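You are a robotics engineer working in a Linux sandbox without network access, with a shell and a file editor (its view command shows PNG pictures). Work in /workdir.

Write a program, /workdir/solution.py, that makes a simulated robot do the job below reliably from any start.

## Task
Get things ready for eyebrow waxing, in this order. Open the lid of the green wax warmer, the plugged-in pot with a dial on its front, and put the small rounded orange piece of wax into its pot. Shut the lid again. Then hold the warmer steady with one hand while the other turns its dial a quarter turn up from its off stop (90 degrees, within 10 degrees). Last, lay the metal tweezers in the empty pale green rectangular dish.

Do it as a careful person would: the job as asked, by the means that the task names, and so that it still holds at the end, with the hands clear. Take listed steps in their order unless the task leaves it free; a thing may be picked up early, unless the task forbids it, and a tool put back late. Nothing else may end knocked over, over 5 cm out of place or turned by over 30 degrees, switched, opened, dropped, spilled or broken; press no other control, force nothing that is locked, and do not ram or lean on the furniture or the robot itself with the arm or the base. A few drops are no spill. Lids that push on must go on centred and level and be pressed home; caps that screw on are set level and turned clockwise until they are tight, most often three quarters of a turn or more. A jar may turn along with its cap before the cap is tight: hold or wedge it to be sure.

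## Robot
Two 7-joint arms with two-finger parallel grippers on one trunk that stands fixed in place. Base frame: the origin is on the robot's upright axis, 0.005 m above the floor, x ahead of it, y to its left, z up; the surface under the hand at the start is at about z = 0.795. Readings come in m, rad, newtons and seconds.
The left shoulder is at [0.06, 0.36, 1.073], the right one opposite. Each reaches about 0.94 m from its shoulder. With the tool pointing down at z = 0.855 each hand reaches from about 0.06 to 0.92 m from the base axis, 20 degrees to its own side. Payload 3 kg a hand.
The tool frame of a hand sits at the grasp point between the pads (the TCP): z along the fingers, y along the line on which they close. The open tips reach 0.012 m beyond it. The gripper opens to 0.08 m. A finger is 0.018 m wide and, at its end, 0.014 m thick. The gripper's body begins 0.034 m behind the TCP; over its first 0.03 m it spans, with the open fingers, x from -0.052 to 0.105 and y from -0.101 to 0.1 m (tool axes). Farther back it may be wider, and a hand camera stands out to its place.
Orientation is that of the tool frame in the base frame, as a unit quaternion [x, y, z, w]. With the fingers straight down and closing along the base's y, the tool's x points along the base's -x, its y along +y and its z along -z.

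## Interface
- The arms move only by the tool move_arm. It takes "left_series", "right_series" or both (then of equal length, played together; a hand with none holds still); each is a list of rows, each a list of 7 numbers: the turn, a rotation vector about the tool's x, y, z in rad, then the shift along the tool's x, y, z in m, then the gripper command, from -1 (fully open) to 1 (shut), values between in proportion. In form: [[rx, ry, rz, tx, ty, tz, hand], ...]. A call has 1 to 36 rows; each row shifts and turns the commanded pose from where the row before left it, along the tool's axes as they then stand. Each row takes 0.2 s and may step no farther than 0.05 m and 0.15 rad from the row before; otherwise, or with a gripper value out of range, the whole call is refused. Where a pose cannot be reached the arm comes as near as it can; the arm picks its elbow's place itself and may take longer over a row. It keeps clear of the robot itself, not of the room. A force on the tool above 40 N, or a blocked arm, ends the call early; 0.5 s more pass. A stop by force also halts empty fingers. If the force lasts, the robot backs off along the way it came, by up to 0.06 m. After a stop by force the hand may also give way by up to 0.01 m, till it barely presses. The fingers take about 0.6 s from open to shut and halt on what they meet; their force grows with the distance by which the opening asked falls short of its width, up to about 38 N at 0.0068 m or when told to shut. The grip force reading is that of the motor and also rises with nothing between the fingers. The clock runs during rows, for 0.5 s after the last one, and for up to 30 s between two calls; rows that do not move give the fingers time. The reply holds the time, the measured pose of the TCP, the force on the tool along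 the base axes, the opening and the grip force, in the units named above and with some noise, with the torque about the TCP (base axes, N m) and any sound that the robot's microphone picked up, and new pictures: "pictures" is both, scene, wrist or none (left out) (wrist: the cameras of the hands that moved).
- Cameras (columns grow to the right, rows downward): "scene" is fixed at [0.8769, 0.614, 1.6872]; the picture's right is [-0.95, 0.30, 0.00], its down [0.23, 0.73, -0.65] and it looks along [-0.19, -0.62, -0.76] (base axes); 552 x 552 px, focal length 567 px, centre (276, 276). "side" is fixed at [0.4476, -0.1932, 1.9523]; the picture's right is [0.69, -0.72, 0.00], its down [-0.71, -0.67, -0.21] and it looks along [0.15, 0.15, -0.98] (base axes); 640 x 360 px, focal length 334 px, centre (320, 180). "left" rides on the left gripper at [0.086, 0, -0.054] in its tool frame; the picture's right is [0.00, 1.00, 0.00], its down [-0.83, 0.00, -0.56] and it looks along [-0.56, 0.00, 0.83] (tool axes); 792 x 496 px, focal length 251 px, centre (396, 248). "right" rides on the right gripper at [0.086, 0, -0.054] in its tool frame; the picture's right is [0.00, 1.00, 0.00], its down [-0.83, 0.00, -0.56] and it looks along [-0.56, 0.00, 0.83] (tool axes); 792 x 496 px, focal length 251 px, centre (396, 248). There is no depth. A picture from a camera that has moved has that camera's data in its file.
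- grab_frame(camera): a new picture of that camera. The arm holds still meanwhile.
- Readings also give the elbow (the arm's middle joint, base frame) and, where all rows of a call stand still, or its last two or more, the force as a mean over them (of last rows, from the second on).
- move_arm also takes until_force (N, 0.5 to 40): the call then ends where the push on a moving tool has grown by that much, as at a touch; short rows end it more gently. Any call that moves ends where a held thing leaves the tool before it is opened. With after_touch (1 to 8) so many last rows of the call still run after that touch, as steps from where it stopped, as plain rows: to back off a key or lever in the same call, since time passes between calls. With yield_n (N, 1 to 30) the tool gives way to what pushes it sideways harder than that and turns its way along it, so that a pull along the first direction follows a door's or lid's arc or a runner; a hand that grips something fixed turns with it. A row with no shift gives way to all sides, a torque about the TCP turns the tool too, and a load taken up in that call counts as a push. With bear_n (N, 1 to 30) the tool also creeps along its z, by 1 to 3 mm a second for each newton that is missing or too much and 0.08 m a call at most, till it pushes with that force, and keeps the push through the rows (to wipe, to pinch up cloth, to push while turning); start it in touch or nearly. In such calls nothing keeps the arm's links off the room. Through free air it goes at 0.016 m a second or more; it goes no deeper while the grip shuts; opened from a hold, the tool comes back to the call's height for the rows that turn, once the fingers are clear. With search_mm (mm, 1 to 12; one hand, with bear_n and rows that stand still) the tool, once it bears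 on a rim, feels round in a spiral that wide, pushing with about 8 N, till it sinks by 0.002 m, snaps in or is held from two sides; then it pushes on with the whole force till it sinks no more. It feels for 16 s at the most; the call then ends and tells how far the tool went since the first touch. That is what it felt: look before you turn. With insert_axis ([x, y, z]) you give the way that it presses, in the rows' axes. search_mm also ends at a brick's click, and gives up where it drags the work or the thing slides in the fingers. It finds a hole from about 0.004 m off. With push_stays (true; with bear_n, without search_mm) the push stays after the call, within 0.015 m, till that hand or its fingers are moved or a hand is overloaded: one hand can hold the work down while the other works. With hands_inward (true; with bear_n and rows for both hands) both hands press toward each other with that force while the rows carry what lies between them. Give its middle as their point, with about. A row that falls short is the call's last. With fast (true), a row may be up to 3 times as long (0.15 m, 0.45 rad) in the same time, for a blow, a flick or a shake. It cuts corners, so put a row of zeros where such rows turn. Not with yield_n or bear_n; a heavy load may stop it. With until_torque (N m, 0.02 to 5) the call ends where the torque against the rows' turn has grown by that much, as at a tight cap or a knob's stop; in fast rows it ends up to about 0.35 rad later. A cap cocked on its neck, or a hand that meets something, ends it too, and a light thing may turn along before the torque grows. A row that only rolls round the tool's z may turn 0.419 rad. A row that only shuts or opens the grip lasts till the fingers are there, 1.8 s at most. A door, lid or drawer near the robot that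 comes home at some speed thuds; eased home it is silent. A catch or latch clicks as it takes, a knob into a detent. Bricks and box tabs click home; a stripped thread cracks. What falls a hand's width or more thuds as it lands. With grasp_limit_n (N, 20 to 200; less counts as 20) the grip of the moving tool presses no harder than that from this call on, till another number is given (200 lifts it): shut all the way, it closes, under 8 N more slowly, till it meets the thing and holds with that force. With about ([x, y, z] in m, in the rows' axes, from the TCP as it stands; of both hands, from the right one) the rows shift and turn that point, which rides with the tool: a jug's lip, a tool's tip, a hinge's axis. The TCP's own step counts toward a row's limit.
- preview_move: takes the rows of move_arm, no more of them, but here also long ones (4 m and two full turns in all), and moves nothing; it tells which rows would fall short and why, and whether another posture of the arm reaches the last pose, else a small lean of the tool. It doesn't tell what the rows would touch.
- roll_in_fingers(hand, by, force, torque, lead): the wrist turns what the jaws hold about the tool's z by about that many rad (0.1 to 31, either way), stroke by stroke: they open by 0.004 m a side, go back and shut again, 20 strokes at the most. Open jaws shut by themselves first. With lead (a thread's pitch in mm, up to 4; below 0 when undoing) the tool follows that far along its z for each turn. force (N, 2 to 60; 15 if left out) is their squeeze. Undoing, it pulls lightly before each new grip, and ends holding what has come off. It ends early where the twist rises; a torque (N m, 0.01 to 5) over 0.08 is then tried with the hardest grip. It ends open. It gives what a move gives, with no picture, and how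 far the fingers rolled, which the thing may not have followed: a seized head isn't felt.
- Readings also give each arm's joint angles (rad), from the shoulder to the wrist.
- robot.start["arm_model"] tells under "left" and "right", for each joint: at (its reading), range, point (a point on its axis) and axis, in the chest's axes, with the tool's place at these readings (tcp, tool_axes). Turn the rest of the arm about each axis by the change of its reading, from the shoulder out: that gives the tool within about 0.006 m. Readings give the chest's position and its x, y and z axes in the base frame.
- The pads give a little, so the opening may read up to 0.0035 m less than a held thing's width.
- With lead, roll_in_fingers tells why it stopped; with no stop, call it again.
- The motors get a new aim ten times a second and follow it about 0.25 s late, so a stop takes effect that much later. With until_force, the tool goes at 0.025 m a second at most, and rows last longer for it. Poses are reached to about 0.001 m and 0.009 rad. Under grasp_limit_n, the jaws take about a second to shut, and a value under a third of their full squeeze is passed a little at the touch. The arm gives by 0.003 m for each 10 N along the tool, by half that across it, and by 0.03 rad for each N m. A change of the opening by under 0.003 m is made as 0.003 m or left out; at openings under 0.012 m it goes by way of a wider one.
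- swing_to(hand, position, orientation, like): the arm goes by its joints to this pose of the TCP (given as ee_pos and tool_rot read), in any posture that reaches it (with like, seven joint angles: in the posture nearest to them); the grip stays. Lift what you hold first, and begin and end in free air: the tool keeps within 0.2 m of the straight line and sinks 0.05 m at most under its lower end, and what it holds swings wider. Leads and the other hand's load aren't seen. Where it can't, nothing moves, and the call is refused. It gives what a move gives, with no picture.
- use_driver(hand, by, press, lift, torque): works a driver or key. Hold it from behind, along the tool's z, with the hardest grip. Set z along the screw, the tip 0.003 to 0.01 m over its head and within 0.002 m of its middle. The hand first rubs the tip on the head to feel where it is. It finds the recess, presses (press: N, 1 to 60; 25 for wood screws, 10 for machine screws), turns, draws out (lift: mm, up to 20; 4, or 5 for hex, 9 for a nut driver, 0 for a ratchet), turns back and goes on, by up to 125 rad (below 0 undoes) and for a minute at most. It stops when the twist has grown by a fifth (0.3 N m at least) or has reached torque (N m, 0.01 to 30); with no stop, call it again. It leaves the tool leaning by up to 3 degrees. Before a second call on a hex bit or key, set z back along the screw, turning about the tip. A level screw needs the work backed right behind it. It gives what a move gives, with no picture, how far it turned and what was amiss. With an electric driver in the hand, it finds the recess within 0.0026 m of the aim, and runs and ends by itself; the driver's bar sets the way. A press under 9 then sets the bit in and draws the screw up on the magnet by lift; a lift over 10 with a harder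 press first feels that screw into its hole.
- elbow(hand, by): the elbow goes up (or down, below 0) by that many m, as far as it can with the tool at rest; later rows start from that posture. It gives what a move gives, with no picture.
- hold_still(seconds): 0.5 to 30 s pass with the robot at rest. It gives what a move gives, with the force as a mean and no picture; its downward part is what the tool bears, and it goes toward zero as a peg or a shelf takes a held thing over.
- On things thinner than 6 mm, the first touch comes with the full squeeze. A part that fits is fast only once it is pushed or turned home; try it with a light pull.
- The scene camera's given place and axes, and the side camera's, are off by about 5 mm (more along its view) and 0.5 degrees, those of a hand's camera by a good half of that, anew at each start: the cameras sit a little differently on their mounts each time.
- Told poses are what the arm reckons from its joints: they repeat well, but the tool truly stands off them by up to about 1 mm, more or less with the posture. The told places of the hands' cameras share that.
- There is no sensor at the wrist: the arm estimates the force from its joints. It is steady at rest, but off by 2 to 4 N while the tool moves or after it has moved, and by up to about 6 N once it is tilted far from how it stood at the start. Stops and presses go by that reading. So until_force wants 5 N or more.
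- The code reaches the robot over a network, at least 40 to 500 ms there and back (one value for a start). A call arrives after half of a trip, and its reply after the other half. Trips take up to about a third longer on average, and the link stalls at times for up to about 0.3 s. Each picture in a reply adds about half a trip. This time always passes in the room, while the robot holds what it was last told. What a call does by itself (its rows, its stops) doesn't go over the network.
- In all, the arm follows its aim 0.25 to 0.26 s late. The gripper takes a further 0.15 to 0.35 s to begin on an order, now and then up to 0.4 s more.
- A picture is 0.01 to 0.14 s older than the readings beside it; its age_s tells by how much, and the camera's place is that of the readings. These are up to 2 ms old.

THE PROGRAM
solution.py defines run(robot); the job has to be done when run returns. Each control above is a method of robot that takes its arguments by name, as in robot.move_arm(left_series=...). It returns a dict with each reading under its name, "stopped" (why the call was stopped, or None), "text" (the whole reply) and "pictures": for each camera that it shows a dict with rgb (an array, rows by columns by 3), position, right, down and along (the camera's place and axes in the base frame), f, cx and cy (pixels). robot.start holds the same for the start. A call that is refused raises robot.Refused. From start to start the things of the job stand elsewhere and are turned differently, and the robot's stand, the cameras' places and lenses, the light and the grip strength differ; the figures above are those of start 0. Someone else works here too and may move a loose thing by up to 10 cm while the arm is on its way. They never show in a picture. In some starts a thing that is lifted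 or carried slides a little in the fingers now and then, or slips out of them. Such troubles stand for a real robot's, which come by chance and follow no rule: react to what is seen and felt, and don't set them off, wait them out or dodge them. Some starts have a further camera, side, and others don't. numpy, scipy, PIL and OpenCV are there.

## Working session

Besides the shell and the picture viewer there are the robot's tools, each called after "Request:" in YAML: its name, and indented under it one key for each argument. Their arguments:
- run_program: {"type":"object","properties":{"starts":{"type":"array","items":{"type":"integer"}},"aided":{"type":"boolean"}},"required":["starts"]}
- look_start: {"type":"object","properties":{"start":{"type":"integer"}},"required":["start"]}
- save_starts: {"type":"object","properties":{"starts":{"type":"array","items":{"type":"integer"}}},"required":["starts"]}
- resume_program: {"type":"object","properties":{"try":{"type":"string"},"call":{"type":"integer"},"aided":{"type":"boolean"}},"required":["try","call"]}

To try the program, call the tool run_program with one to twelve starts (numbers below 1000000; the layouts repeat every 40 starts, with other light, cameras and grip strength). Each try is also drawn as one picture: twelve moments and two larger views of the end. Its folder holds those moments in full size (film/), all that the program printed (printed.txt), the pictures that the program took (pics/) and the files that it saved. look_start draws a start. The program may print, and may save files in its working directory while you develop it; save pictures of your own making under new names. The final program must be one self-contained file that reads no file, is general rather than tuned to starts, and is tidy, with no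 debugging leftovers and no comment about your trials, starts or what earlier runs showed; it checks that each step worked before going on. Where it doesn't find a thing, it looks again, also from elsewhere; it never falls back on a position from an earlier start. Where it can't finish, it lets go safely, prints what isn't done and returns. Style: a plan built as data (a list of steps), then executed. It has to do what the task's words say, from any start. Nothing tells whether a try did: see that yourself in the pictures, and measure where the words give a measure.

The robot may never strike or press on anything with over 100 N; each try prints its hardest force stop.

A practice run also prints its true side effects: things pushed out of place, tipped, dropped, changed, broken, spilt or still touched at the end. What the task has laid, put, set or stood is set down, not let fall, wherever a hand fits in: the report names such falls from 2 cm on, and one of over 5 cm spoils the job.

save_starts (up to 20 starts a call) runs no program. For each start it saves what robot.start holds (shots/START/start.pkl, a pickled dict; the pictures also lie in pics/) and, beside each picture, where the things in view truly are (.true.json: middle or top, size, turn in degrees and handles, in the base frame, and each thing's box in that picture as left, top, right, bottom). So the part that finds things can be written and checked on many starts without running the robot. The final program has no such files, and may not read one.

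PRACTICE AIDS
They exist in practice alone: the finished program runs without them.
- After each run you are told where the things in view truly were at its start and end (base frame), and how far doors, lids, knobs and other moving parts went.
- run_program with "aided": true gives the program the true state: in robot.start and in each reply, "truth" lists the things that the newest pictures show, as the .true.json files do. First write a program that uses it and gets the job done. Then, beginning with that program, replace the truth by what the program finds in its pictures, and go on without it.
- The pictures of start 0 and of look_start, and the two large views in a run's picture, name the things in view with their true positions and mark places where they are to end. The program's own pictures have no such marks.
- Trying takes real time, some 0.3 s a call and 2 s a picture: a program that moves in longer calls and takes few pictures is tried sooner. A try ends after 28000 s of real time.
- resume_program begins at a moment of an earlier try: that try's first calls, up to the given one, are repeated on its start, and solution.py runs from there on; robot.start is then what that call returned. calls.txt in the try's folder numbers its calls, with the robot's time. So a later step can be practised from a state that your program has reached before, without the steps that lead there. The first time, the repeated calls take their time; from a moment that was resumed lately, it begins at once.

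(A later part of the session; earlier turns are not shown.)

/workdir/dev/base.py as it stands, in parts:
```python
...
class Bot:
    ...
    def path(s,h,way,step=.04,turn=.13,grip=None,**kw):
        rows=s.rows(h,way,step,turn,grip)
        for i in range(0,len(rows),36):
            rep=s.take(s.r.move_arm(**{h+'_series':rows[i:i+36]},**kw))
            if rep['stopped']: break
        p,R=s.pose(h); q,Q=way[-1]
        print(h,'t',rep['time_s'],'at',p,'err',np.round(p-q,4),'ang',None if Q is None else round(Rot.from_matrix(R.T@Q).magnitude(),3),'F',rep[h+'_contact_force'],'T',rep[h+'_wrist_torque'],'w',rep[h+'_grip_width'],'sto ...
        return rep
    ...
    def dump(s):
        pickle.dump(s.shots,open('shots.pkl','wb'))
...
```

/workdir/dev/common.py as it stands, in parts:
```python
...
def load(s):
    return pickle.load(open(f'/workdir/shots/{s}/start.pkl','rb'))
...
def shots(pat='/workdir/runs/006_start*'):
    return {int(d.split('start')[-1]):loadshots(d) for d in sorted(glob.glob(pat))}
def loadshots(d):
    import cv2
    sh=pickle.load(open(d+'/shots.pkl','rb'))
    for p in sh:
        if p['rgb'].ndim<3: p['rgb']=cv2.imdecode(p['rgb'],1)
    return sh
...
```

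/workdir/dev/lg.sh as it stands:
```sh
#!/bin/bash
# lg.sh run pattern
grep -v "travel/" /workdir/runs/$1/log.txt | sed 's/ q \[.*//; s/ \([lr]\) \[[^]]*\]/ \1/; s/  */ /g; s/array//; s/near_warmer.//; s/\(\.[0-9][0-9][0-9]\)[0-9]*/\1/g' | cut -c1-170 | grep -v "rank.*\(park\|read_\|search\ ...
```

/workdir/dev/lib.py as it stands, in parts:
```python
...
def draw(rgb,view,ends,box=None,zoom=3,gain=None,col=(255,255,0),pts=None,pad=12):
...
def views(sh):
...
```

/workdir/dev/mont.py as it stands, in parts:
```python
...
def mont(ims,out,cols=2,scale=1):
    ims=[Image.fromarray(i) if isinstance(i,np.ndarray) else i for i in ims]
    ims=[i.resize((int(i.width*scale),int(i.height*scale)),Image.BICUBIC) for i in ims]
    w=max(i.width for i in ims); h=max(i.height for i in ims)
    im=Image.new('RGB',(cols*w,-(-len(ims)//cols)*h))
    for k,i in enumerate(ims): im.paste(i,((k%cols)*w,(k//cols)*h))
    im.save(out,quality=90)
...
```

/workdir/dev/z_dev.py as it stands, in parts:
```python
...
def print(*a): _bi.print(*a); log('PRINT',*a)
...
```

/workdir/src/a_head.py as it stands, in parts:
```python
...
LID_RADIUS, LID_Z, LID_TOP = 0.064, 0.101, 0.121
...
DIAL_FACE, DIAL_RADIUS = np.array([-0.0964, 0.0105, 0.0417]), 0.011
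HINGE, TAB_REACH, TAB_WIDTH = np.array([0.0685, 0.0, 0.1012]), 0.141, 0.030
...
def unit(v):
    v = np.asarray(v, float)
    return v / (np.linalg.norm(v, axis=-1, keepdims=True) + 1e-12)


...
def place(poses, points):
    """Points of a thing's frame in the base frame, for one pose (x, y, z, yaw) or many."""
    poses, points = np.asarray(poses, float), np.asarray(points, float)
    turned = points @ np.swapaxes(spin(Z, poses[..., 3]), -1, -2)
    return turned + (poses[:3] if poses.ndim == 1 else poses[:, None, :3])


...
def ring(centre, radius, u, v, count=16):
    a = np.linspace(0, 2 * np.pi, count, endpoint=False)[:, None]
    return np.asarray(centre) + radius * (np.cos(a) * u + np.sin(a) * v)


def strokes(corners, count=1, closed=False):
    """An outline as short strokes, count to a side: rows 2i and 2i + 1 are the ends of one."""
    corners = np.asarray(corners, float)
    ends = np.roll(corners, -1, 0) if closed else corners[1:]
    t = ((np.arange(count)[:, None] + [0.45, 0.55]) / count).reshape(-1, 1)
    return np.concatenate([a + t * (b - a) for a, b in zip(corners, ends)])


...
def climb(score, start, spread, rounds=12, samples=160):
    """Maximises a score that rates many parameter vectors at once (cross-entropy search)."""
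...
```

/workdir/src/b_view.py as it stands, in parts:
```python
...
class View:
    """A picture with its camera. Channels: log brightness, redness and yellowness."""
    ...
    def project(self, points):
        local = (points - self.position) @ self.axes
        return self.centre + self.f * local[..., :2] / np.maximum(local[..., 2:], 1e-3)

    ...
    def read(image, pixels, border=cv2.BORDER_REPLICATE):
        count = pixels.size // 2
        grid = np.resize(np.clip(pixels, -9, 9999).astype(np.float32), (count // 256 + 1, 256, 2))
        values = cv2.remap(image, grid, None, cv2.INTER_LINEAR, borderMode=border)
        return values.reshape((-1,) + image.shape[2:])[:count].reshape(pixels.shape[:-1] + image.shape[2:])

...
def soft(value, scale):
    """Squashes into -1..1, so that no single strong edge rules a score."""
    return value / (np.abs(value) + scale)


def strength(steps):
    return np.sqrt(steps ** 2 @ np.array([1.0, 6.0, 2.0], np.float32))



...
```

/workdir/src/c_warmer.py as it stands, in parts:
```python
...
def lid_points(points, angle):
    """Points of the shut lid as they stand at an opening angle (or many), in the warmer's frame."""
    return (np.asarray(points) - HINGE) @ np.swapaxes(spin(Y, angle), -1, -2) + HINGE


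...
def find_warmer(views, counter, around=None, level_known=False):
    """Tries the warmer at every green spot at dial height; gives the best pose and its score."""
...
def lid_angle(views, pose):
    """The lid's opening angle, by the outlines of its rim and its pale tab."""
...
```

```bash
cd /workdir/dev && ./lg.sh 018_start104 "_lid|lid_angle" | head -42; cat mont.py common.py | head -50; cat ../src/b_view.py
```

```text
 lid_angle 18.75 0.1s
 rank open_lid/prefer/best 72 138 right cost 0.75 (94, [42, 62]) crowd [0. 0.13 0. 0. ]
15 pic 6 right open_lid/read_lid/see_warmer TRUE W [ 0.812 -0.078 0.795 -2.677] lid 17.3 dial 0.0
 lid_angle 18.75 0.0s
16 21.5 open_lid/lift_lid/jaws/jaws r [-114.2 -62.9 204.1] F [-2. 0.1 1.3] w 0.047
 rank open_lid/lift_lid/go/best 36 67 right cost 0.63 (94, [52, 62]) crowd [0. 0.08 0. 0. ]
20 pic 7 right open_lid/lift_lid/see_warmer TRUE W [ 0.812 -0.078 0.795 -2.677] lid 17.3 dial 0.0
 rank open_lid/lift_lid/near_tab/go/best 36 67 right cost 0.26 (94, [52, 62]) crowd [0. 0.05 0. 0. ]
21 30.3 open_lid/lift_lid/lead_lid/move r [-70.7 0.2 150.7] F [-3.3 -0.1 1. ] w 0.047
22 31.7 open_lid/lift_lid/lead_lid/jaws/jaws r [-70.9 0.4 150.7] F [-3.5 0.1 0.8] w 0.029
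23 35.2 open_lid/lift_lid/lead_lid/move r [-26.6 0.3 213.1] F [-4.7 0. 0.8] w 0.029
24 37.4 open_lid/lift_lid/lead_lid/move r [-17.4 0.1 220.2] F [-4. 2. 1.8] w 0.029
25 38.6 open_lid/lift_lid/lead_lid/jaws/jaws r [-16.5 -0. 220.1] F [-2.4 -0.7 0.3] w 0.047
26 39.7 open_lid/lift_lid/lead_lid/move r [-51.2 -0.5 240.8] F [-0.3 -0.8 0.4] w 0.047
27 40.9 open_lid/lift_lid/read_lid/jaws/jaws r [-51.1 -0.4 240.8] F [-0.2 -0.6 0.6] w 0.079
30 pic 8 right open_lid/lift_lid/read_lid/see_warmer TRUE W [ 0.814 -0.078 0.795 -2.3 ] lid 53.2 dial 0.0
 lid_angle 52.0 0.0s
31 46.9 open_lid/near_tab/jaws/jaws r [-116.4 -60.6 210.2] F [-1.5 0.3 0. ] w 0.047
 rank open_lid/near_tab/go/best 36 99 right cost 1.37 (82, [52, 74]) crowd [0.04 0. 0. 0. ]
34 52.7 open_lid/push_lid/jaws/jaws r [-59.9 -0.3 232.1] F [-3.8 0.2 1.7] w 0.0
35 59.2 open_lid/push_lid/move r [ 31.8 0.1 236.1] F [-3.9 -0.5 -0.5] w 0.0
36 60.4 open_lid/push_lid/move r [ -5.3 0.1 248.7] F [-1.5 0.1 -0.2] w 0.0
37 61.8 open_lid/read_lid/jaws/jaws r [ -5.5 0.2 249.1] F [-1.2 -0.4 0.4] w 0.079
41 pic 9 right open_lid/read_lid/see_warmer TRUE W [ 0.814 -0.078 0.795 -2.3 ] lid 81.5 dial 0.0
 lid_angle 79.25 0.0s
65 pic 15 right shut_lid/read_lid/see_warmer TRUE W [ 0.814 -0.078 0.795 -2.3 ] lid 81.5 dial 0.0
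 lid_angle 78.75 0.0s
 rank shut_lid/prefer/best 12 120 right cost 0.53 (-1.5, [52, 74]) crowd [0. 0. 0. 0.]
66 111.7 shut_lid/near_tab/jaws/jaws r [-114.7 -62.8 209.8] F [-2.1 -0.3 0.2] w 0.049
 rank shut_lid/near_tab/go/best 6 97 right cost 0.53 (-1.5, [52, 74]) crowd [0. 0. 0. 0.]
71 122.7 shut_lid/lead_lid/move r [ 34.5 0.1 243.1] F [-2.3 -0.5 0.1] w 0.049
72 124.3 shut_lid/lead_lid/jaws/jaws r [ 34.5 0.2 242.6] F [-2.4 -0.4 -0.2] w 0.029
73 130.4 shut_lid/lead_lid/move r [-77.4 -0.8 126. ] F [-1.6 0.3 0.8] w 0.029
74 134.6 shut_lid/lead_lid/move r [-79.4 -0.4 104.1] F [-2.2 -1. 4.6] w 0.029 heard: thud
75 135.8 shut_lid/lead_lid/jaws/jaws r [-78.7 -0.1 101.2] F [-1.4 -0.6 0.7] w 0.047
76 136.9 shut_lid/lead_lid/move r [-110.2 -0.3 125.3] F [-2.6 0.4 0.3] w 0.047
77 138.1 shut_lid/read_lid/jaws/jaws r [-110.5 -0.4 125.7] F [-1.9 0.5 -0.1] w 0.079
80 pic 16 right shut_lid/read_lid/see_warmer TRUE W [ 0.823 -0.08 0.795 -3.054] lid -0.0 dial 0.0
 lid_angle 0.75 0.0s
128 pic 20 right shut_lid/read_lid/see_warmer TRUE W [ 0.826 -0.085 0.795 -0.405] lid -0.0 dial 91.8
 lid_angle 1.25 0.0s
import sys,pickle,numpy as np
from PIL import Image
def mont(ims,out,cols=2,scale=1):
    ims=[Image.fromarray(i) if isinstance(i,np.ndarray) else i for i in ims]
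    ims=[i.resize((int(i.width*scale),int(i.height*scale)),Image.BICUBIC) for i in ims]
    w=max(i.width for i in ims); h=max(i.height for i in ims)
    im=Image.new('RGB',(cols*w,-(-len(ims)//cols)*h))
    for k,i in enumerate(ims): im.paste(i,((k%cols)*w,(k//cols)*h))
    im.save(out,quality=90)
if __name__=='__main__':
    from common import loadshots; sh=loadshots(sys.argv[1])
    idx=[int(x) for x in sys.argv[2].split(',')] if len(sys.argv)>2 and sys.argv[2]!='a' else range(len(sh))
    mont([sh[i]['rgb'] for i in idx],'/workdir/dev/m.jpg',int(sys.argv[3]) if len(sys.argv)>3 else 2,float(sys.argv[4]) if len(sys.argv)>4 else 1)
    print([(i,sh[i]['cam'],sh[i]['tag']) for i in idx])
import pickle, json, glob, os, numpy as np
def starts():
    return sorted(int(s) for s in os.listdir('/workdir/shots') if os.path.exists(f'/workdir/shots/{s}/start.pkl'))
def load(s):
    return pickle.load(open(f'/workdir/shots/{s}/start.pkl','rb'))
def truth(s):
    out={}
    for f in sorted(glob.glob(f'/workdir/shots/{s}/pics/*.true.json')):
        cam=f.split('_')[-1].split('.')[0]
        for t in json.load(open(f))['things']:
            e=out.setdefault(t['name'],dict(t,cams=[]))
            if 'box' in t: e['cams'].append(cam)
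    return out
def shots(pat='/workdir/runs/006_start*'):
    return {int(d.split('start')[-1]):loadshots(d) for d in sorted(glob.glob(pat))}
def loadshots(d):
    import cv2
    sh=pickle.load(open(d+'/shots.pkl','rb'))
    for p in sh:
        if p['rgb'].ndim<3: p['rgb']=cv2.imdecode(p['rgb'],1)
    return sh
class _B: pass
def wtrue(t):
    from base import wframe
    b=_B(); b.truth=t; return wframe(b)
# ---------------------------------------------------------------- pictures

class View:
    """A picture with its camera. Channels: log brightness, redness and yellowness."""

    def __init__(self, picture, position, axes, hand_points=()):
        self.position, self.axes, self.f = position, axes, picture["f"]
        self.centre = np.array([picture["cx"], picture["cy"]]) - 0.5
        r, g, b = np.moveaxis(np.log(picture["rgb"].astype(np.float32) + 12), 2, 0)
        self.blurs = {0: np.dstack([(r + g + b) / 3, r - g, (r + g) / 2 - b])}
        self.free = np.ones(r.shape, np.float32)
        for part in hand_points:
            hull = cv2.convexHull(np.round(self.project(part)).astype(np.int32))
            cv2.fillConvexPoly(self.free, hull, 0)

    def image(self, blur):
        if blur not in self.blurs:
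            self.blurs[blur] = cv2.GaussianBlur(self.blurs[0], (0, 0), blur)
        return self.blurs[blur]

    def project(self, points):
        local = (points - self.position) @ self.axes
        return self.centre + self.f * local[..., :2] / np.maximum(local[..., 2:], 1e-3)

    def rays(self, pixels):
        flat = (np.asarray(pixels, float) - self.centre) / self.f
        return flat @ self.axes[:, :2].T + self.axes[:, 2]

    def on_level(self, pixels, z):
        rays = self.rays(pixels)
        return self.position + rays * (z - self.position[2]) / np.minimum(rays[..., 2:], -1e-3)

    @staticmethod
    def read(image, pixels, border=cv2.BORDER_REPLICATE):
        count = pixels.size // 2
        grid = np.resize(np.clip(pixels, -9, 9999).astype(np.float32), (count // 256 + 1, 256, 2))
        values = cv2.remap(image, grid, None, cv2.INTER_LINEAR, borderMode=border)
        return values.reshape((-1,) + image.shape[2:])[:count].reshape(pixels.shape[:-1] + image.shape[2:])

    def colours(self, points, blur=1.0):
        return self.read(self.image(blur), self.project(points))

    def sees(self, points):
        return self.read(self.free, self.project(points), cv2.BORDER_CONSTANT)

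    def steps(self, ends, blur=1.0):
        """The change of each channel across strokes, from their left to their right."""
        pixels = self.project(ends)
        first, second = pixels[..., 0::2, :], pixels[..., 1::2, :]
        across = unit(second - first)[..., ::-1] * [-blur, blur]
        middle, image = (first + second) / 2, self.image(blur)
        return self.read(image, middle + across) - self.read(image, middle - across)


def soft(value, scale):
    """Squashes into -1..1, so that no single strong edge rules a score."""
    return value / (np.abs(value) + scale)


def strength(steps):
    return np.sqrt(steps ** 2 @ np.array([1.0, 6.0, 2.0], np.float32))



def camera_axes(picture):
    return np.array([picture["right"], picture["down"], picture["along"]], float).T


def camera_offset(picture, tcp, tool, opening):
    """Where a hand camera truly sits, in its own axes from its told place, by the dark pads."""
    axes = camera_axes(picture)
    view = View(picture, np.array(picture["position"]), axes)
    pad = PAD_OUTLINE + [0, opening / 2, 0]
    ends = tcp + np.vstack([strokes(pad[::-1], 8), strokes(pad * [1, -1, 1], 8)]) @ tool.T
    offset = np.zeros(3)
    for blur, spread in ((5.0, 0.004), (1.2, 0.001)):
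        def score(trial):
            return soft(view.steps(ends - (trial @ axes.T)[:, None], blur)[..., 0], 0.6).mean(1)
        offset, _ = climb(score, offset, [spread] * 3, 8, 120)
    return offset


def hand_view(picture, offset, tcp, tool, opening):
    """The view of a hand camera, with the hand's own parts masked."""
    axes = camera_axes(picture)
    profile = [(-0.001, 0.012), (0.016, 0.012), (0.029, -0.022), (0.029, -0.036), (0.002, -0.036), (-0.001, -0.006)]
    parts = [[(x, side * (opening / 2 + y), z) for x in (-0.011, 0.011) for y, z in profile] for side in (1, -1)]
    parts.append([(x, y, z) for x in (-0.02, 0.02) for y in (-0.2, 0.2) for z in (-0.031, -0.06)])
    return View(picture, np.array(picture["position"]) + axes @ offset, axes, [tcp + part @ tool.T for part in parts])


def stereo_points(view, others, low, high):
    """Points on the edges and marks of a view, by sweeping level planes through nearby views."""
    def detail(v):
        return (v.image(0.8) - v.image(3.0)) * np.float32([1, 2, 1.2])

    own, theirs = detail(view), [detail(other) for other in others]
    size = own.shape[1::-1]
    marked = cv2.blur(np.abs(own).sum(2), (3, 3))
    rows, columns = np.nonzero((marked > max(0.06, 2.5 * np.median(marked))) & (view.free > 0))
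    corners = np.float32([[0, 0], [size[0], 0], [size[0], size[1] / 2], [0, size[1] / 2]])
    eye = view.position[2]
    levels = eye - 1 / np.arange(1 / (eye - low), 1 / (eye - high), 0.06)
    cost = np.zeros((len(levels), len(rows)), np.float32)
    for i, level in enumerate(levels):
        for other, image in zip(others, theirs):
            warp = cv2.getPerspectiveTransform(np.float32(other.project(view.on_level(corners, level))), corners)
            differs = cv2.transform(cv2.absdiff(own, cv2.warpPerspective(image, warp, size)), np.ones((1, 3)))
            cost[i] += cv2.blur(differs, (7, 7))[rows, columns] / len(others)
    best = np.clip(cost.argmin(0), 1, len(levels) - 2)
    below, least, above = (cost[best + k, np.arange(len(best))] for k in (-1, 0, 1))
    rival = np.where(np.abs(np.arange(len(levels))[:, None] - best) > 3, cost, 9).min(0)
    sure = (least < 0.7 * rival) & (least < 0.6 * cv2.blur(marked, (7, 7))[rows, columns])
    sure &= least <= np.minimum(below, above)
    exact = best + (below - above) / (2 * (np.maximum(below, above) - least) + 1e-6)
    heights = np.interp(exact, np.arange(len(levels)), levels)
    return view.on_level(np.c_[columns, rows], heights[:, None])[sure]
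```

```bash
cd /workdir/dev && cat > tl0.py <<'E'
from lib import *
sh=views(loadshots('../runs/018_start108'))
ims=[]
rim = strokes(ring([0, 0, LID_Z], LID_RADIUS, X, Y, 36), closed=True)
tab = strokes([[x, y * 0.0147, LID_Z] for x, y in ((-0.065, 1), (-0.0775, 1), (-0.0775, -1), (-0.065, -1))], 4)
W=np.array([.87,.019,.806,1.6])
for i,a in((6,20),(6,27.75),(8,20)):
    p=sh[i]; im=draw(p['rgb'],p['view'],place(W,lid_points(np.vstack([rim,tab]),a)),zoom=520,pad=30); ims.append(cv2.copyMakeBorder(im,0,520-im.shape[0],0,0,0))
cv2.imwrite('m.jpg',np.hstack(ims)[...,::-1])
E
python tl0.py
```

```text
(no output)
```

View /workdir/dev/m.jpg

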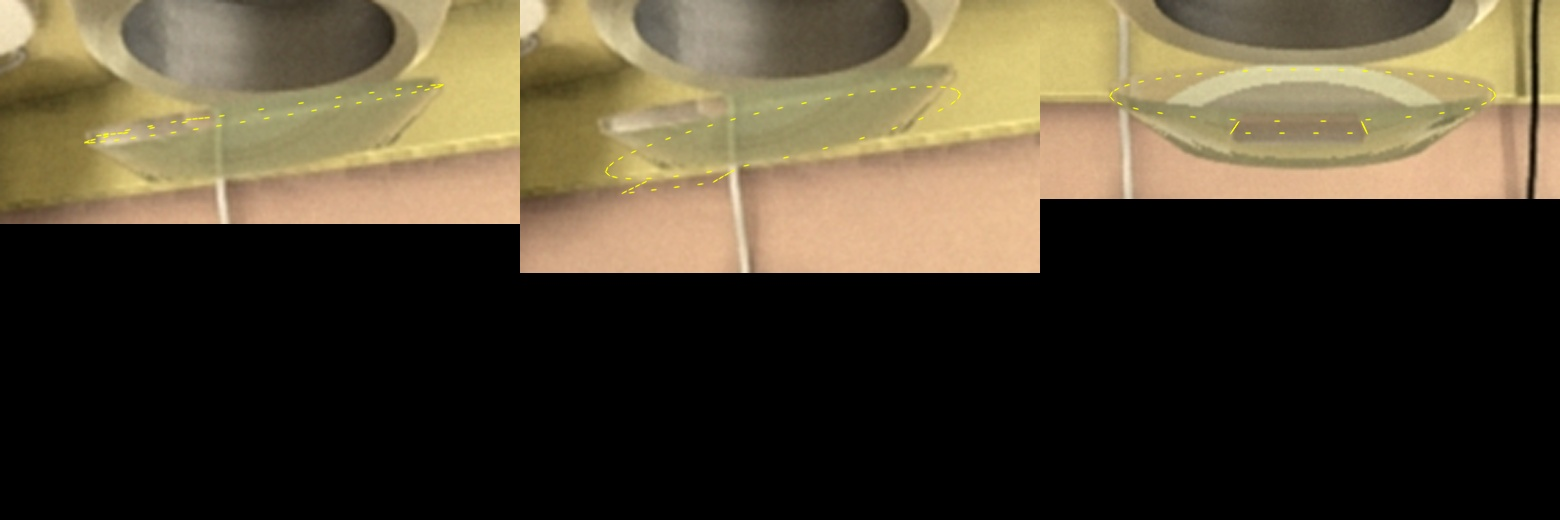

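```bash
cd /workdir/dev && cat > mk_lid.py <<'E'
from lib import *
out=pickle.load(open('lidset.pkl','rb')) if os.path.exists('lidset.pkl') else []
have={o['run'] for o in out}
for d in sorted(glob.glob('../runs/0[1-9][0-9]_*')):
    if d[8:] in have or not os.path.exists(d+'/shots.pkl'): continue
    sh=views(loadshots(d))
    for i,p in enumerate(sh):
        if 'lid' in p['tag'] and 'see_warmer' in p['tag'] and 'wax warmer lid' in p['truth']:
            W,q=find_warmer([p['view']],p['warmer'][2],p['warmer'],not p['tag'].startswith('open_lid') or i>7)
            v=p['view']
            out.append(dict(run=d[8:],i=i,tag=p['tag'],W=W,q=q,lid=p['truth']['wax warmer lid']['now'],pic={k:p[k] for k in('rgb','f','cx','cy')},pos=v.position,axes=v.axes,free=v.free>0))
pickle.dump(out,open('lidset.pkl','wb'))
print(len(out))
print([(o['lid'],round(o['q'],2)) for o in out if 'read_lid' not in o['tag']])
E
time python mk_lid.py
cat > tl1.py <<'E'
from lib import *
L=pickle.load(open('lidset.pkl','rb'))
for o in L:
    o['view']=View(o['pic'],o['pos'],o['axes']); o['view'].free=np.float32(o['free'])
L=[o for o in L if 'read_lid' in o['tag'] and o['q']>.36]
L.sort(key=lambda o:o['lid'])
if __name__=='__main__':
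    rim = strokes(ring([0, 0, LID_Z], LID_RADIUS, X, Y, 36), closed=True)
    top = strokes(ring([0, 0, LID_TOP], .044, X, Y, 24), closed=True)
    tab = strokes([[x, y * 0.0147, LID_Z] for x, y in ((-0.065, 1), (-0.0775, 1), (-0.0775, -1), (-0.065, -1))], 4)
    ims=[]
    for want in(0,8,17,55,81.5,92):
        o=min(L,key=lambda o:abs(o['lid']-want)); print(o['run'],o['lid'])
        im=draw(o['pic']['rgb'],o['view'],place(o['W'],lid_points(np.vstack([rim,tab,top]),o['lid'])),zoom=600,pad=14)[::-1,::-1]; ims.append(np.ascontiguousarray(im))
    mont(ims,'m.jpg',3)
    print([(o['lid'],round(lid_angle([o['view']],o['W'])-o['lid'],1)) for o in L if o['lid']>1])
E
python tl1.py
```

```text
123
[(11.9, 0.59), (11.9, 0.61), (91.5, 0.59), (-0.0, 0.66), (-0.0, 0.61), (95.6, 0.63), (95.6, 0.63), (-0.0, 0.61), (11.9, 0.58), (-0.0, 0.61), (-0.0, 0.61), (-0.0, 0.61), (-0.0, 0.61), (17.0, 0.59), (-0.0, 0.57), (12.9, 0.62), (-0.0, 0.62), (-0.0, 0.61), (17.0, 0.52), (12.9, 0.62), (14.1, 0.58), (-0.0, 0.6), (7.9, 0.57), (-0.0, 0.58), (8.1, 0.6), (5.8, 0.58), (17.3, 0.54), (20.0, 0.27), (20.0, 0.39), (8.1, 0.6)]
011_start11 -0.0
016_start45 7.9
014_start18 17.0
018_start103 55.4
018_start104 81.5
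015_start32 91.9
[(5.8, 0.2), (7.9, 1.1), (8.1, -0.1), (8.1, -0.1), (11.9, 0.8), (12.9, -0.2), (12.9, 1.6), (14.1, 1.7), (17.0, -0.8), (17.0, -0.5), (17.3, 1.4), (20.0, 7.8), (20.0, 7.2), (20.0, 7.0), (20.0, 6.5), (53.2, -1.2), (55.4, -0.9), (55.9, -1.9), (55.9, -1.6), (76.6, -1.8), (76.6, 1.2), (79.0, 0.5), (79.0, 0.0), (79.0, 0.2), (81.1, -1.6), (81.1, -0.8), (81.1, -1.3), (81.5, -2.2), (81.5, -2.8), (84.9, 0.6), (84.9, 0.3), (85.2, -0.5), (85.2, 1.0), (85.3, -0.3), (85.3, -0.0), (85.5, 0.5), (85.5, 0.2), (88.7, 1.5), (88.7, 0.8), (91.6, -0.3), (91.6, -0.3), (91.7, 0.5), (91.7, 0.5), (91.9, -0.4), (91.9, -0.4), (92.2, -0.2), (92.2, 0.0), (92.8, -1.3), (92.8, -0.5), (92.9, 0.3), (92.9, 0.6), (92.9, -0.2), (92.9, -0.2), (93.1, -0.3), (93.1, 0.2), (93.2, 0.5), (93.2, 0.5), (93.3, 0.7), (93.3, 0.2), (93.4, -1.4), (93.4, -0.4)]
real	1m10.851s
user	1m10.055s
sys	0m0.943s
```

View /workdir/dev/m.jpg

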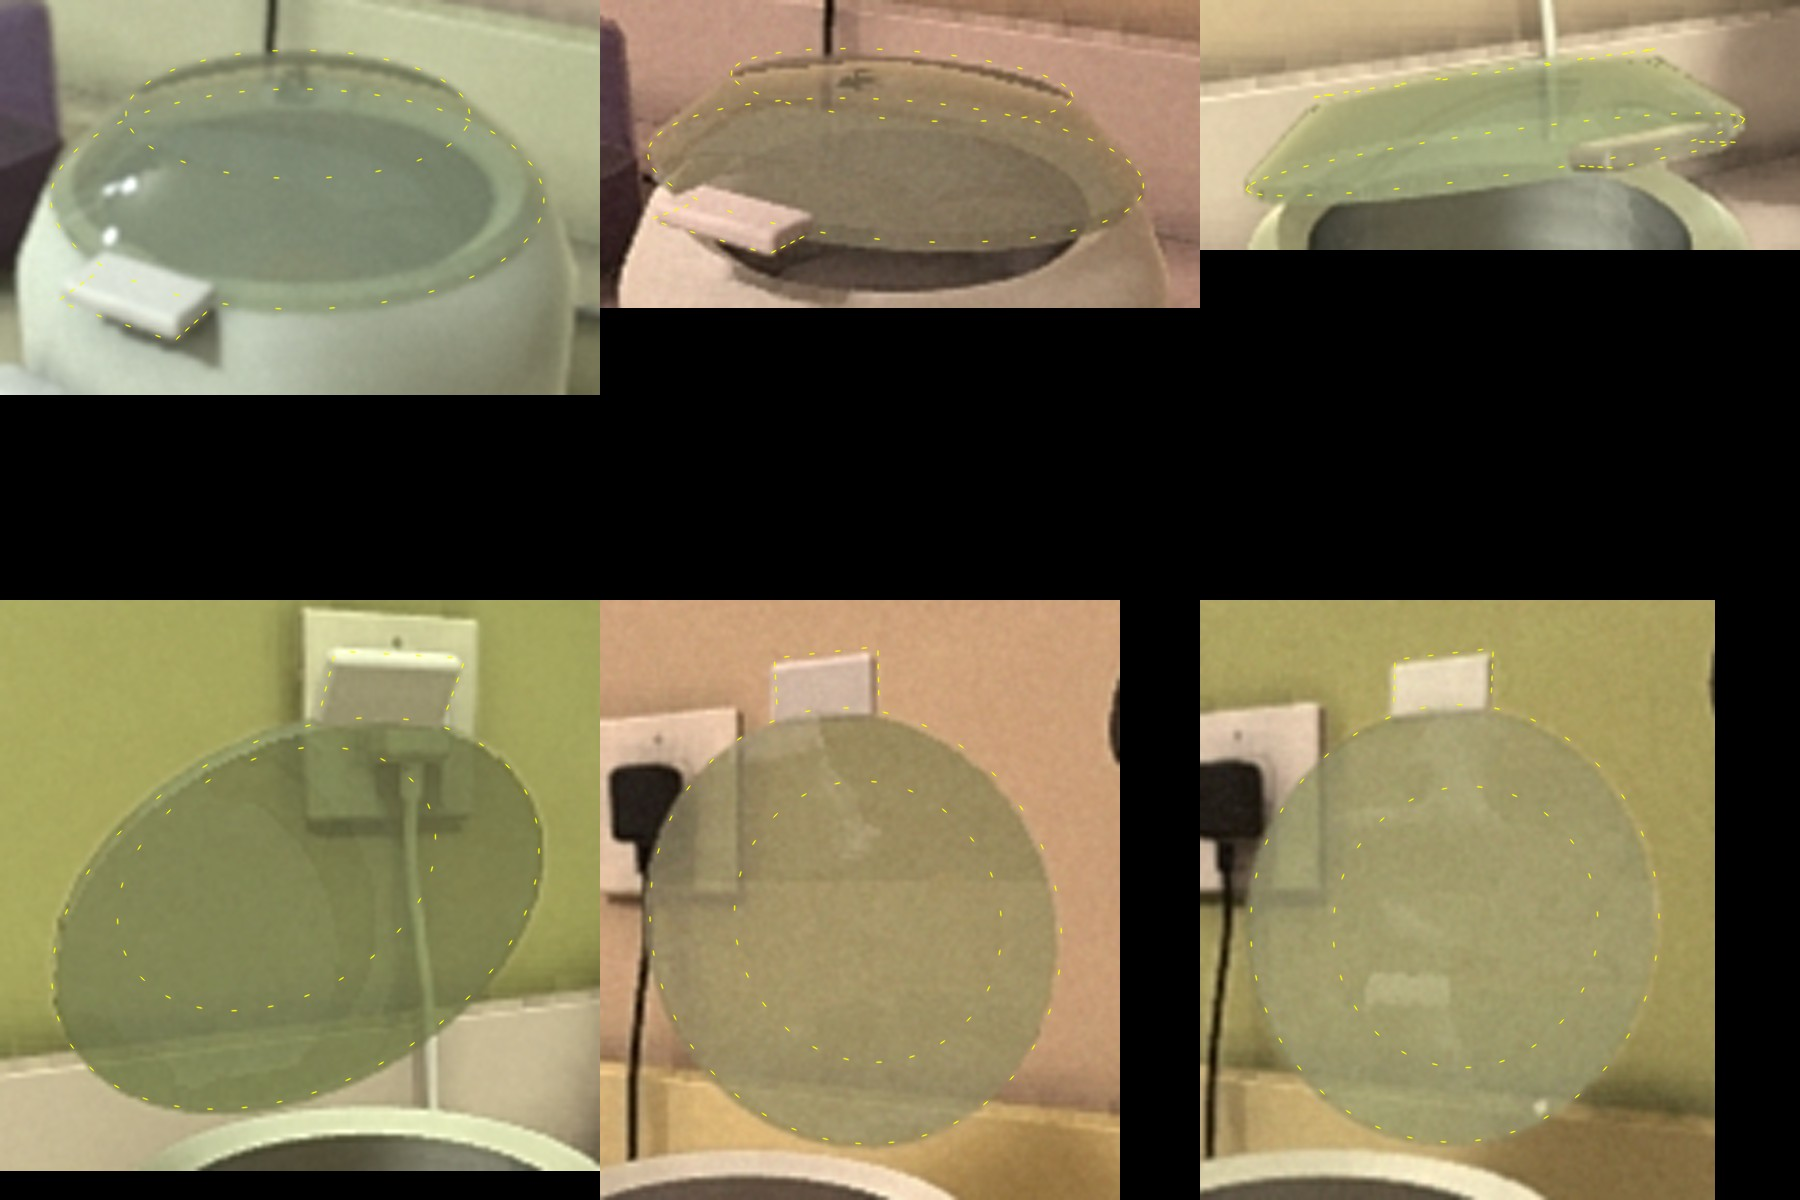

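```bash
cd /workdir/dev && cat > tl2.py <<'E'
from tl1 import *
def outline(self,bodies,count,blur):
    marks=((np.arange(count)[:,None]+[.45,.55])/count).ravel(); px=[]
    for corners in np.float32(self.project(bodies)):
        hull=cv2.convexHull(corners)[:,0]; hull=np.vstack([hull,hull[:1]])
        along=np.r_[0,np.cumsum(np.hypot(*np.diff(hull.T)))]
        px.append([np.interp(marks*along[-1],along,a) for a in hull.T])
    px=np.swapaxes(px,1,2)
    first, second = px[..., 0::2, :], px[..., 1::2, :]
    across = unit(second - first)[..., ::-1] * [-blur, blur]
    middle, image = (first + second) / 2, self.image(blur)
    return (self.read(image, middle + across) - self.read(image, middle - across))*self.read(self.free,middle,cv2.BORDER_CONSTANT)[...,None]
G0=np.array([.064,.0988,.103,.043,.1195,-.0775,-.062,.0147,.1005,.105])
def geo(G):
    lid=np.vstack([ring([0,0,z],r,X,Y,28) for r,z in((G[0],G[1]),(G[0],G[2]),(G[3],G[4]))])
    tab=np.array(list(itertools.product(G[5:7],(-G[7],G[7]),G[8:10])))
    return lid,tab
def terms(o,angles,G,blur=1.1,poses=None):
    lid,tab=geo(G); v=o['view']; P=o['W'] if poses is None else poses
    a=outline(v,place(P,lid_points(lid,angles)),48,blur); b=outline(v,place(P,lid_points(tab,angles)),20,blur)
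    return np.array([soft(strength(a),.1).mean(1),soft(strength(b),.1).mean(1),soft(-a[...,1],.02).mean(1),soft(b@[0,1,-.5],.02).mean(1),soft(b[...,0],.06).mean(1)])
if __name__=='__main__':
    S=[o for i,o in enumerate(L) if o['lid']>1 or i%2]
    f=lambda G:np.mean([terms(o,np.array([o['lid']]),G)[:,0] for o in S],0)
    G=G0.copy(); print(f(G))
    for it in range(2):
        for k in range(len(G)):
            ds=np.array([-.0015,-.001,-.0005,0,.0005,.001,.0015])/(1+it)
            G[k]+=ds[np.argmax([f(G+d*np.eye(len(G))[k])[:2].sum() for d in ds])]
        print(G*1000,f(G))
    ang=np.arange(-2,104,.5); T=np.array([terms(o,ang,G) for o in L]); tr=np.array([o['lid'] for o in L])
    for w in([1,1,0,0,0],[1,1,.5,0,0],[1,1,0,.5,0],[1,1,.5,.5,0],[1,1,.5,.5,.3],[1,1,.3,.3,.3],[2,1,1,.5,.3],[0,0,1,1,.5]):
        s=np.einsum('k,nka->na',np.array(w)/sum(w),T); e=ang[s.argmax(1)]-tr
        loc=(s==ndimage.maximum_filter1d(s,9,1)); near=np.abs(ang-tr[:,None])<3.5
        m=np.where(near,s,-9).max(1)-np.where(~near&loc,s,-9).max(1)
        print(w,'margin',np.sort(m)[:5],tr[np.argsort(m)[:5]],'err',[(e[k].mean().round(2).item(),e[k].std().round(2).item(),abs(e[k]).max().round(1).item()) for k in(tr<1,(tr>1)&(tr<30),(tr>30)&(tr<60),tr>60)])
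E
time python tl2.py
```

```text
[0.57 0.59 0.52 0.4  0.49]
[ 63.5  98.8 103.   44.5 119.5 -76.  -62.5  14.2 100.5 105. ] [0.58 0.62 0.52 0.43 0.56]
[ 63.5   98.8  102.25  45.   119.5  -76.25 -62.5   13.95 100.5  104.75] [0.58 0.63 0.52 0.42 0.57]
[1, 1, 0, 0, 0] margin [0.08 0.12 0.13 0.13 0.13] [-0.  -0.  -0.  -0.   8.1] err [(0.27, 0.25, 0.5), (0.03, 0.31, 0.7), (-0.47, 0.38, 0.9), (-0.78, 0.94, 3.0)]
[1, 1, 0.5, 0, 0] margin [0.12 0.13 0.13 0.14 0.15] [-0.  -0.  -0.  -0.   8.1] err [(0.3, 0.24, 0.5), (0.1, 0.26, 0.7), (-0.47, 0.38, 0.9), (-0.75, 0.95, 3.0)]
[1, 1, 0, 0.5, 0] margin [0.12 0.12 0.12 0.14 0.16] [-0. 17. 17. -0. -0.] err [(0.22, 0.24, 0.5), (0.07, 0.33, 0.7), (-0.85, 0.64, 1.7), (-0.8, 0.93, 3.0)]
[1, 1, 0.5, 0.5, 0] margin [0.15 0.17 0.17 0.18 0.18] [-0. -0. -0. -0. -0.] err [(0.24, 0.25, 0.5), (0.03, 0.27, 0.7), (-0.6, 0.41, 0.9), (-0.81, 0.94, 3.0)]
[1, 1, 0.5, 0.5, 0.3] margin [0.15 0.16 0.16 0.18 0.19] [17. -0. 17. -0. -0.] err [(0.19, 0.25, 0.5), (0.13, 0.27, 0.7), (-0.6, 0.41, 0.9), (-0.83, 0.94, 3.0)]
[1, 1, 0.3, 0.3, 0.3] margin [0.13 0.14 0.14 0.18 0.18] [17. 17. -0. -0. -0.] err [(0.22, 0.25, 0.5), (0.13, 0.27, 0.7), (-0.47, 0.38, 0.9), (-0.85, 0.97, 3.0)]
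[2, 1, 1, 0.5, 0.3] margin [0.17 0.19 0.19 0.19 0.22] [-0.  -0.  -0.  -0.  55.4] err [(0.18, 0.24, 0.5), (0.13, 0.27, 0.7), (-0.35, 0.36, 0.9), (-0.81, 0.95, 3.0)]
[0, 0, 1, 1, 0.5] margin [0.1  0.1  0.17 0.18 0.18] [85.5 85.5 55.4 91.6 17. ] err [(0.19, 0.25, 0.5), (0.13, 0.27, 0.7), (-0.47, 0.44, 0.9), (-1.04, 1.07, 3.0)]
real	0m7.353s
user	0m6.718s
sys	0m0.834s
```

```bash
cd /workdir/dev && cat > tl3.py <<'E'
from tl2 import *
import lib
w=np.array([2,1,1,.5,.3])
tr=np.array([o['lid'] for o in L])
def fit(o,G,spread):
    def poses(t):
        P=np.repeat(o['W'][None],len(t),0); P[:,3]+=t[:,1]; P[:,:3]+=place(o['W'],DIAL_FACE)-place(P,[DIAL_FACE])[:,0]; P[:,2]+=t[:,2]; return P
    return climb(lambda t:w@terms(o,t[:,0],G,poses=poses(t)),[o['lid']-1,0,0],spread,7,56)[0]
S=[o for o in L if o['lid']>40]; trs=np.array([o['lid'] for o in S])
for G in(np.array([63.5,98.8,102.5,45,119.5,-76.5,-62.5,14.2,100.5,104.8])/1000,):
    for spread in([1.5,0,0],[1.5,.6,0],[1.5,.6,.001]):
        t=time.time(); F=np.array([fit(o,G,spread) for o in S]); F[:,0]-=trs; F[:,2]*=1000
        print(spread,F.mean(0),F.std(0),F[:,0].min().round(1),F[:,0].max().round(1),'%.2fs'%((time.time()-t)/len(S)))
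E
time python tl3.py
```

```text
[1.5, 0, 0] [-0.75  0.    0.  ] [0.89 0.   0.  ] -2.9 1.1 0.02s
[1.5, 0.6, 0] [-0.73  0.03  0.  ] [1.1  0.22 0.  ] -2.6 2.2 0.02s
[1.5, 0.6, 0.001] [-1.25 -0.02 -0.34] [0.69 0.17 0.59] -2.5 0.1 0.02s
real	0m4.328s
user	0m3.894s
sys	0m0.628s
```

```bash
cd /workdir/dev && cat > tl4.py <<'E'
from tl2 import *
w=np.array([2,1,1,.5,.3])
def poses(o,t):
    P=np.repeat(o['W'][None],len(t),0); P[:,3]+=t[:,1]; P[:,:3]+=place(o['W'],DIAL_FACE)-place(P,[DIAL_FACE])[:,0]; P[:,2]+=t[:,2]; return P
def fit(o,G,spread,a=-1): return climb(lambda t:w@terms(o,t[:,0],G,poses=poses(o,t)),[o['lid']+a,0,0],spread,7,56)[0]
S=[o for i,o in enumerate(L) if o['lid']>1 or i%2]; tr=np.array([o['lid'] for o in S])
G=np.array([63.5,98.8,102.5,45,119.5,-76.5,-62.5,14.2,100.5,104.8,68.5,101.2])/1000
def f(G,N):
    HINGE[[0,2]]=G[10:]
    return np.mean([w@terms(o,t[:1],G,poses=poses(o,t[None])) for o,t in zip(S,N)])
for it in range(4):
    N=np.array([fit(o,G,[0,.3,.0006],0) if o['lid']>40 else [o['lid'],0,0] for o in S]); N[tr>40,1:]-=N[tr>40,1:].mean(0)
    for k in range(len(G) if len(sys.argv)>1 else 10):
        ds=np.array([-.001,-.0005,-.00025,0,.00025,.0005,.001])
        G[k]+=ds[np.argmax([f(G+d*np.eye(len(G))[k],N) for d in ds])]
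    print(G*1000,f(G,N))
    for spread in([1.5,0,0],[1.5,0,.001],[1.5,.6,.001]):
        e=np.array([fit(o,G,spread)[0] for o in S])-tr
        print('  ',spread,[(e[k].mean().round(2).item(),e[k].std().round(2).item(),abs(e[k]).max().round(1).item()) for k in(tr<1,(tr>1)&(tr<30),(tr>30)&(tr<60),tr>60)])
print([(o['run'][4:],round(x,1)) for o,x in zip(S,e.tolist()) if o['lid']>60])
E
time python tl4.py 1
```

```text
[ 63.5   98.8  102.5   44.75 119.5  -76.25 -62.5   13.7  100.5  105.05  68.25 101.45] 2.728084512349165
   [1.5, 0, 0] [(0.19, 0.18, 0.5), (0.04, 0.24, 0.6), (-0.42, 0.32, 0.7), (-0.6, 0.9, 2.8)]
   [1.5, 0, 0.001] [(0.35, 0.4, 1.1), (-0.01, 0.49, 1.2), (-0.59, 0.31, 0.9), (-0.81, 0.8, 2.8)]
   [1.5, 0.6, 0.001] [(0.34, 0.38, 1.2), (0.04, 0.36, 0.7), (-0.71, 0.32, 1.2), (-1.27, 0.65, 2.4)]
[ 63.5   98.8  102.5   44.75 119.75 -76.25 -62.5   13.7  100.5  105.05  68.   101.7 ] 2.7332682230868617
   [1.5, 0, 0] [(0.18, 0.18, 0.5), (0.07, 0.23, 0.6), (-0.33, 0.35, 0.7), (-0.37, 0.91, 2.4)]
   [1.5, 0, 0.001] [(0.47, 0.41, 1.3), (0.06, 0.43, 1.0), (-0.49, 0.39, 0.9), (-0.54, 0.79, 2.5)]
   [1.5, 0.6, 0.001] [(0.41, 0.33, 0.9), (0.13, 0.41, 1.0), (-0.71, 0.35, 1.2), (-1.03, 0.66, 2.4)]
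[ 63.5   99.05 102.5   44.25 119.75 -76.25 -62.5   13.7  100.75 105.05  67.75 101.95] 2.740118831537032
   [1.5, 0, 0] [(0.13, 0.18, 0.4), (0.04, 0.22, 0.6), (-0.27, 0.36, 0.6), (-0.21, 0.89, 2.3)]
   [1.5, 0, 0.001] [(0.29, 0.37, 1.1), (-0.03, 0.4, 0.9), (-0.43, 0.47, 0.9), (-0.36, 0.79, 2.3)]
   [1.5, 0.6, 0.001] [(0.27, 0.36, 1.0), (0.08, 0.38, 0.8), (-0.64, 0.46, 1.2), (-0.9, 0.68, 2.3)]
[ 63.5   99.05 102.75  44.25 119.75 -76.25 -62.5   13.7  100.75 105.05  67.5  101.95] 2.742716380248596
   [1.5, 0, 0] [(0.13, 0.18, 0.4), (0.06, 0.21, 0.6), (-0.15, 0.34, 0.5), (-0.21, 0.87, 2.3)]
   [1.5, 0, 0.001] [(0.28, 0.41, 1.1), (0.02, 0.38, 0.9), (-0.46, 0.37, 0.8), (-0.25, 0.8, 2.3)]
   [1.5, 0.6, 0.001] [(0.3, 0.38, 1.1), (0.12, 0.46, 1.0), (-0.67, 0.36, 1.1), (-0.77, 0.71, 2.2)]
[('start54', -2.2), ('start54', 0.0), ('start18', -0.4), ('start18', -0.9), ('start18', -0.6), ('start32', -1.9), ('start32', -1.4), ('start32', -1.9), ('start104', -2.1), ('start104', -1.8), ('start0', 0.4), ('start0', -0.0), ('start54', -1.2), ('start54', 0.6), ('start103', -0.1), ('start103', 0.3), ('start11', -1.6), ('start11', -1.6), ('start44', 0.3), ('start44', -1.0), ('start46', -0.8), ('start46', -0.8), ('start1', -0.8), ('start1', -0.7), ('start32', -1.2), ('start32', -1.1), ('start45', -1.0), ('start45', -0.9), ('start12', -1.6), ('start12', -0.8), ('start33', -0.0), ('start33', 0.1), ('start38', -0.6), ('start38', -0.7), ('start3', -0.6), ('start3', -0.8), ('start33', 0.1), ('start33', -0.1), ('start18', -0.6), ('start18', -0.6), ('start12', -1.5), ('start12', -0.4)]
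real	0m36.729s
user	0m36.362s
sys	0m0.564s
```

```bash
cd /workdir && sed -n '/^def warmer_distance/,$p' src/e_arm.py; grep -n "LID_Z\|LID_RADIUS\|LID_TOP\|LID_PROFILE\|TAB_BOX" src/*.py | cut -c1-150; grep -n "True)" src/g_job.py src/f_body.py | wc -l
```

```text
def warmer_distance(points, pose, lid):
    local = (points - pose[:3]) @ spin(Z, pose[3])
    on_lid = (local - HINGE) @ spin(Y, lid) + HINGE
    return np.min([drum_distance(local, 0, PROFILE[1:]), drum_distance(on_lid, RIM_Z, LID_PROFILE),
                   box_distance(on_lid, *TAB_BOX), box_distance(local, [PANEL_X, -PANEL_HALF, 0], [0, PANEL_HALF, PANEL_HIGH]),
                   np.linalg.norm(local - DIAL_FACE - 0.007 * X, axis=-1) - 0.013], 0)


class Clutter:
    """Distances from all that stands on the counter beside the warmer, out of stereo points."""

    PITCH = 0.008

    def __init__(self, points, warmer):
        grid = level_grid((0.65, 0), (0.5, 0.8), self.PITCH, warmer[2])
        self.origin = grid[0, 0]
        cells = np.int32(np.round((points - self.origin) / self.PITCH))
        count = np.zeros(grid.shape[:2] + (60,), np.float32)
        np.add.at(count, tuple(cells[((cells >= 0) & (cells < count.shape)).all(1)].T), 1)
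        solid = (count > 1) & (ndimage.uniform_filter(count, 3) * 27 > 14)
        levels = np.arange(count.shape[2]) * self.PITCH
        height = (solid * levels).max(2)
        local = grid - warmer[:3]
        own = (np.linalg.norm(local, axis=2) < 0.115) | (np.linalg.norm(grid - place(warmer, PANEL_X * X), axis=2) < 0.065)
        height[own | (height < 0.03)] = 0
        # Smooth tops show no marks, so the appliances in the warmer's row count as tall and deep.
        row = np.where((local[..., 0] > -0.115) & (height > 0), np.maximum(height, LID_TOP), 0)
        row = np.maximum.accumulate(ndimage.grey_closing(row, (1, 13)), 0) * ~own
        self.height = np.where((row > 0.2) | (local[..., 0] > 0.17), 1.0, np.maximum(height, row))
        self.field = np.float32(ndimage.distance_transform_edt(levels >= self.height[..., None]) - 1) * self.PITCH

    def distance(self, points):
        return ndimage.map_coordinates(self.field, np.moveaxis(points - self.origin, -1, 0) / self.PITCH, order=1, mode="nearest")

src/a_head.py:40:LID_RADIUS, LID_Z, LID_TOP = 0.064, 0.101, 0.121
src/a_head.py:41:LID_PROFILE, TAB_BOX = [(0.065, 0.103), (0.044, LID_TOP)], ([-0.079, -0.015, 0.099], [-0.06, 0.015, 0.104])
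src/c_warmer.py:79:    rim = strokes(ring([0, 0, LID_Z], LID_RADIUS, X, Y, 36), closed=True)
src/c_warmer.py:80:    tab = strokes([[x, y * 0.0147, LID_Z] for x, y in ((-0.065, 1), (-0.0775, 1), (-0.0775, -1), (-0.065, -1))], 4)
src/c_warmer.py:81:    spots = [[x, y, LID_Z] for x, y in ((-0.071, 0.009), (-0.071, -0.009), (-0.052, 0.026), (-0.052, -0.026))]
src/e_arm.py:81:    return np.min([drum_distance(local, 0, PROFILE[1:]), drum_distance(on_lid, RIM_Z, LID_PROFILE),
src/e_arm.py:82:                   box_distance(on_lid, *TAB_BOX), box_distance(local, [PANEL_X, -PANEL_HALF, 0], [0, PANEL_HALF, PANEL_HIGH]),
src/e_arm.py:104:        row = np.where((local[..., 0] > -0.115) & (height > 0), np.maximum(height, LID_TOP), 0)
src/g_job.py:311:        options, slope = [], np.degrees(np.arcsin((LID_TOP - HOLD_POINT[2]) / JAW))
14
```

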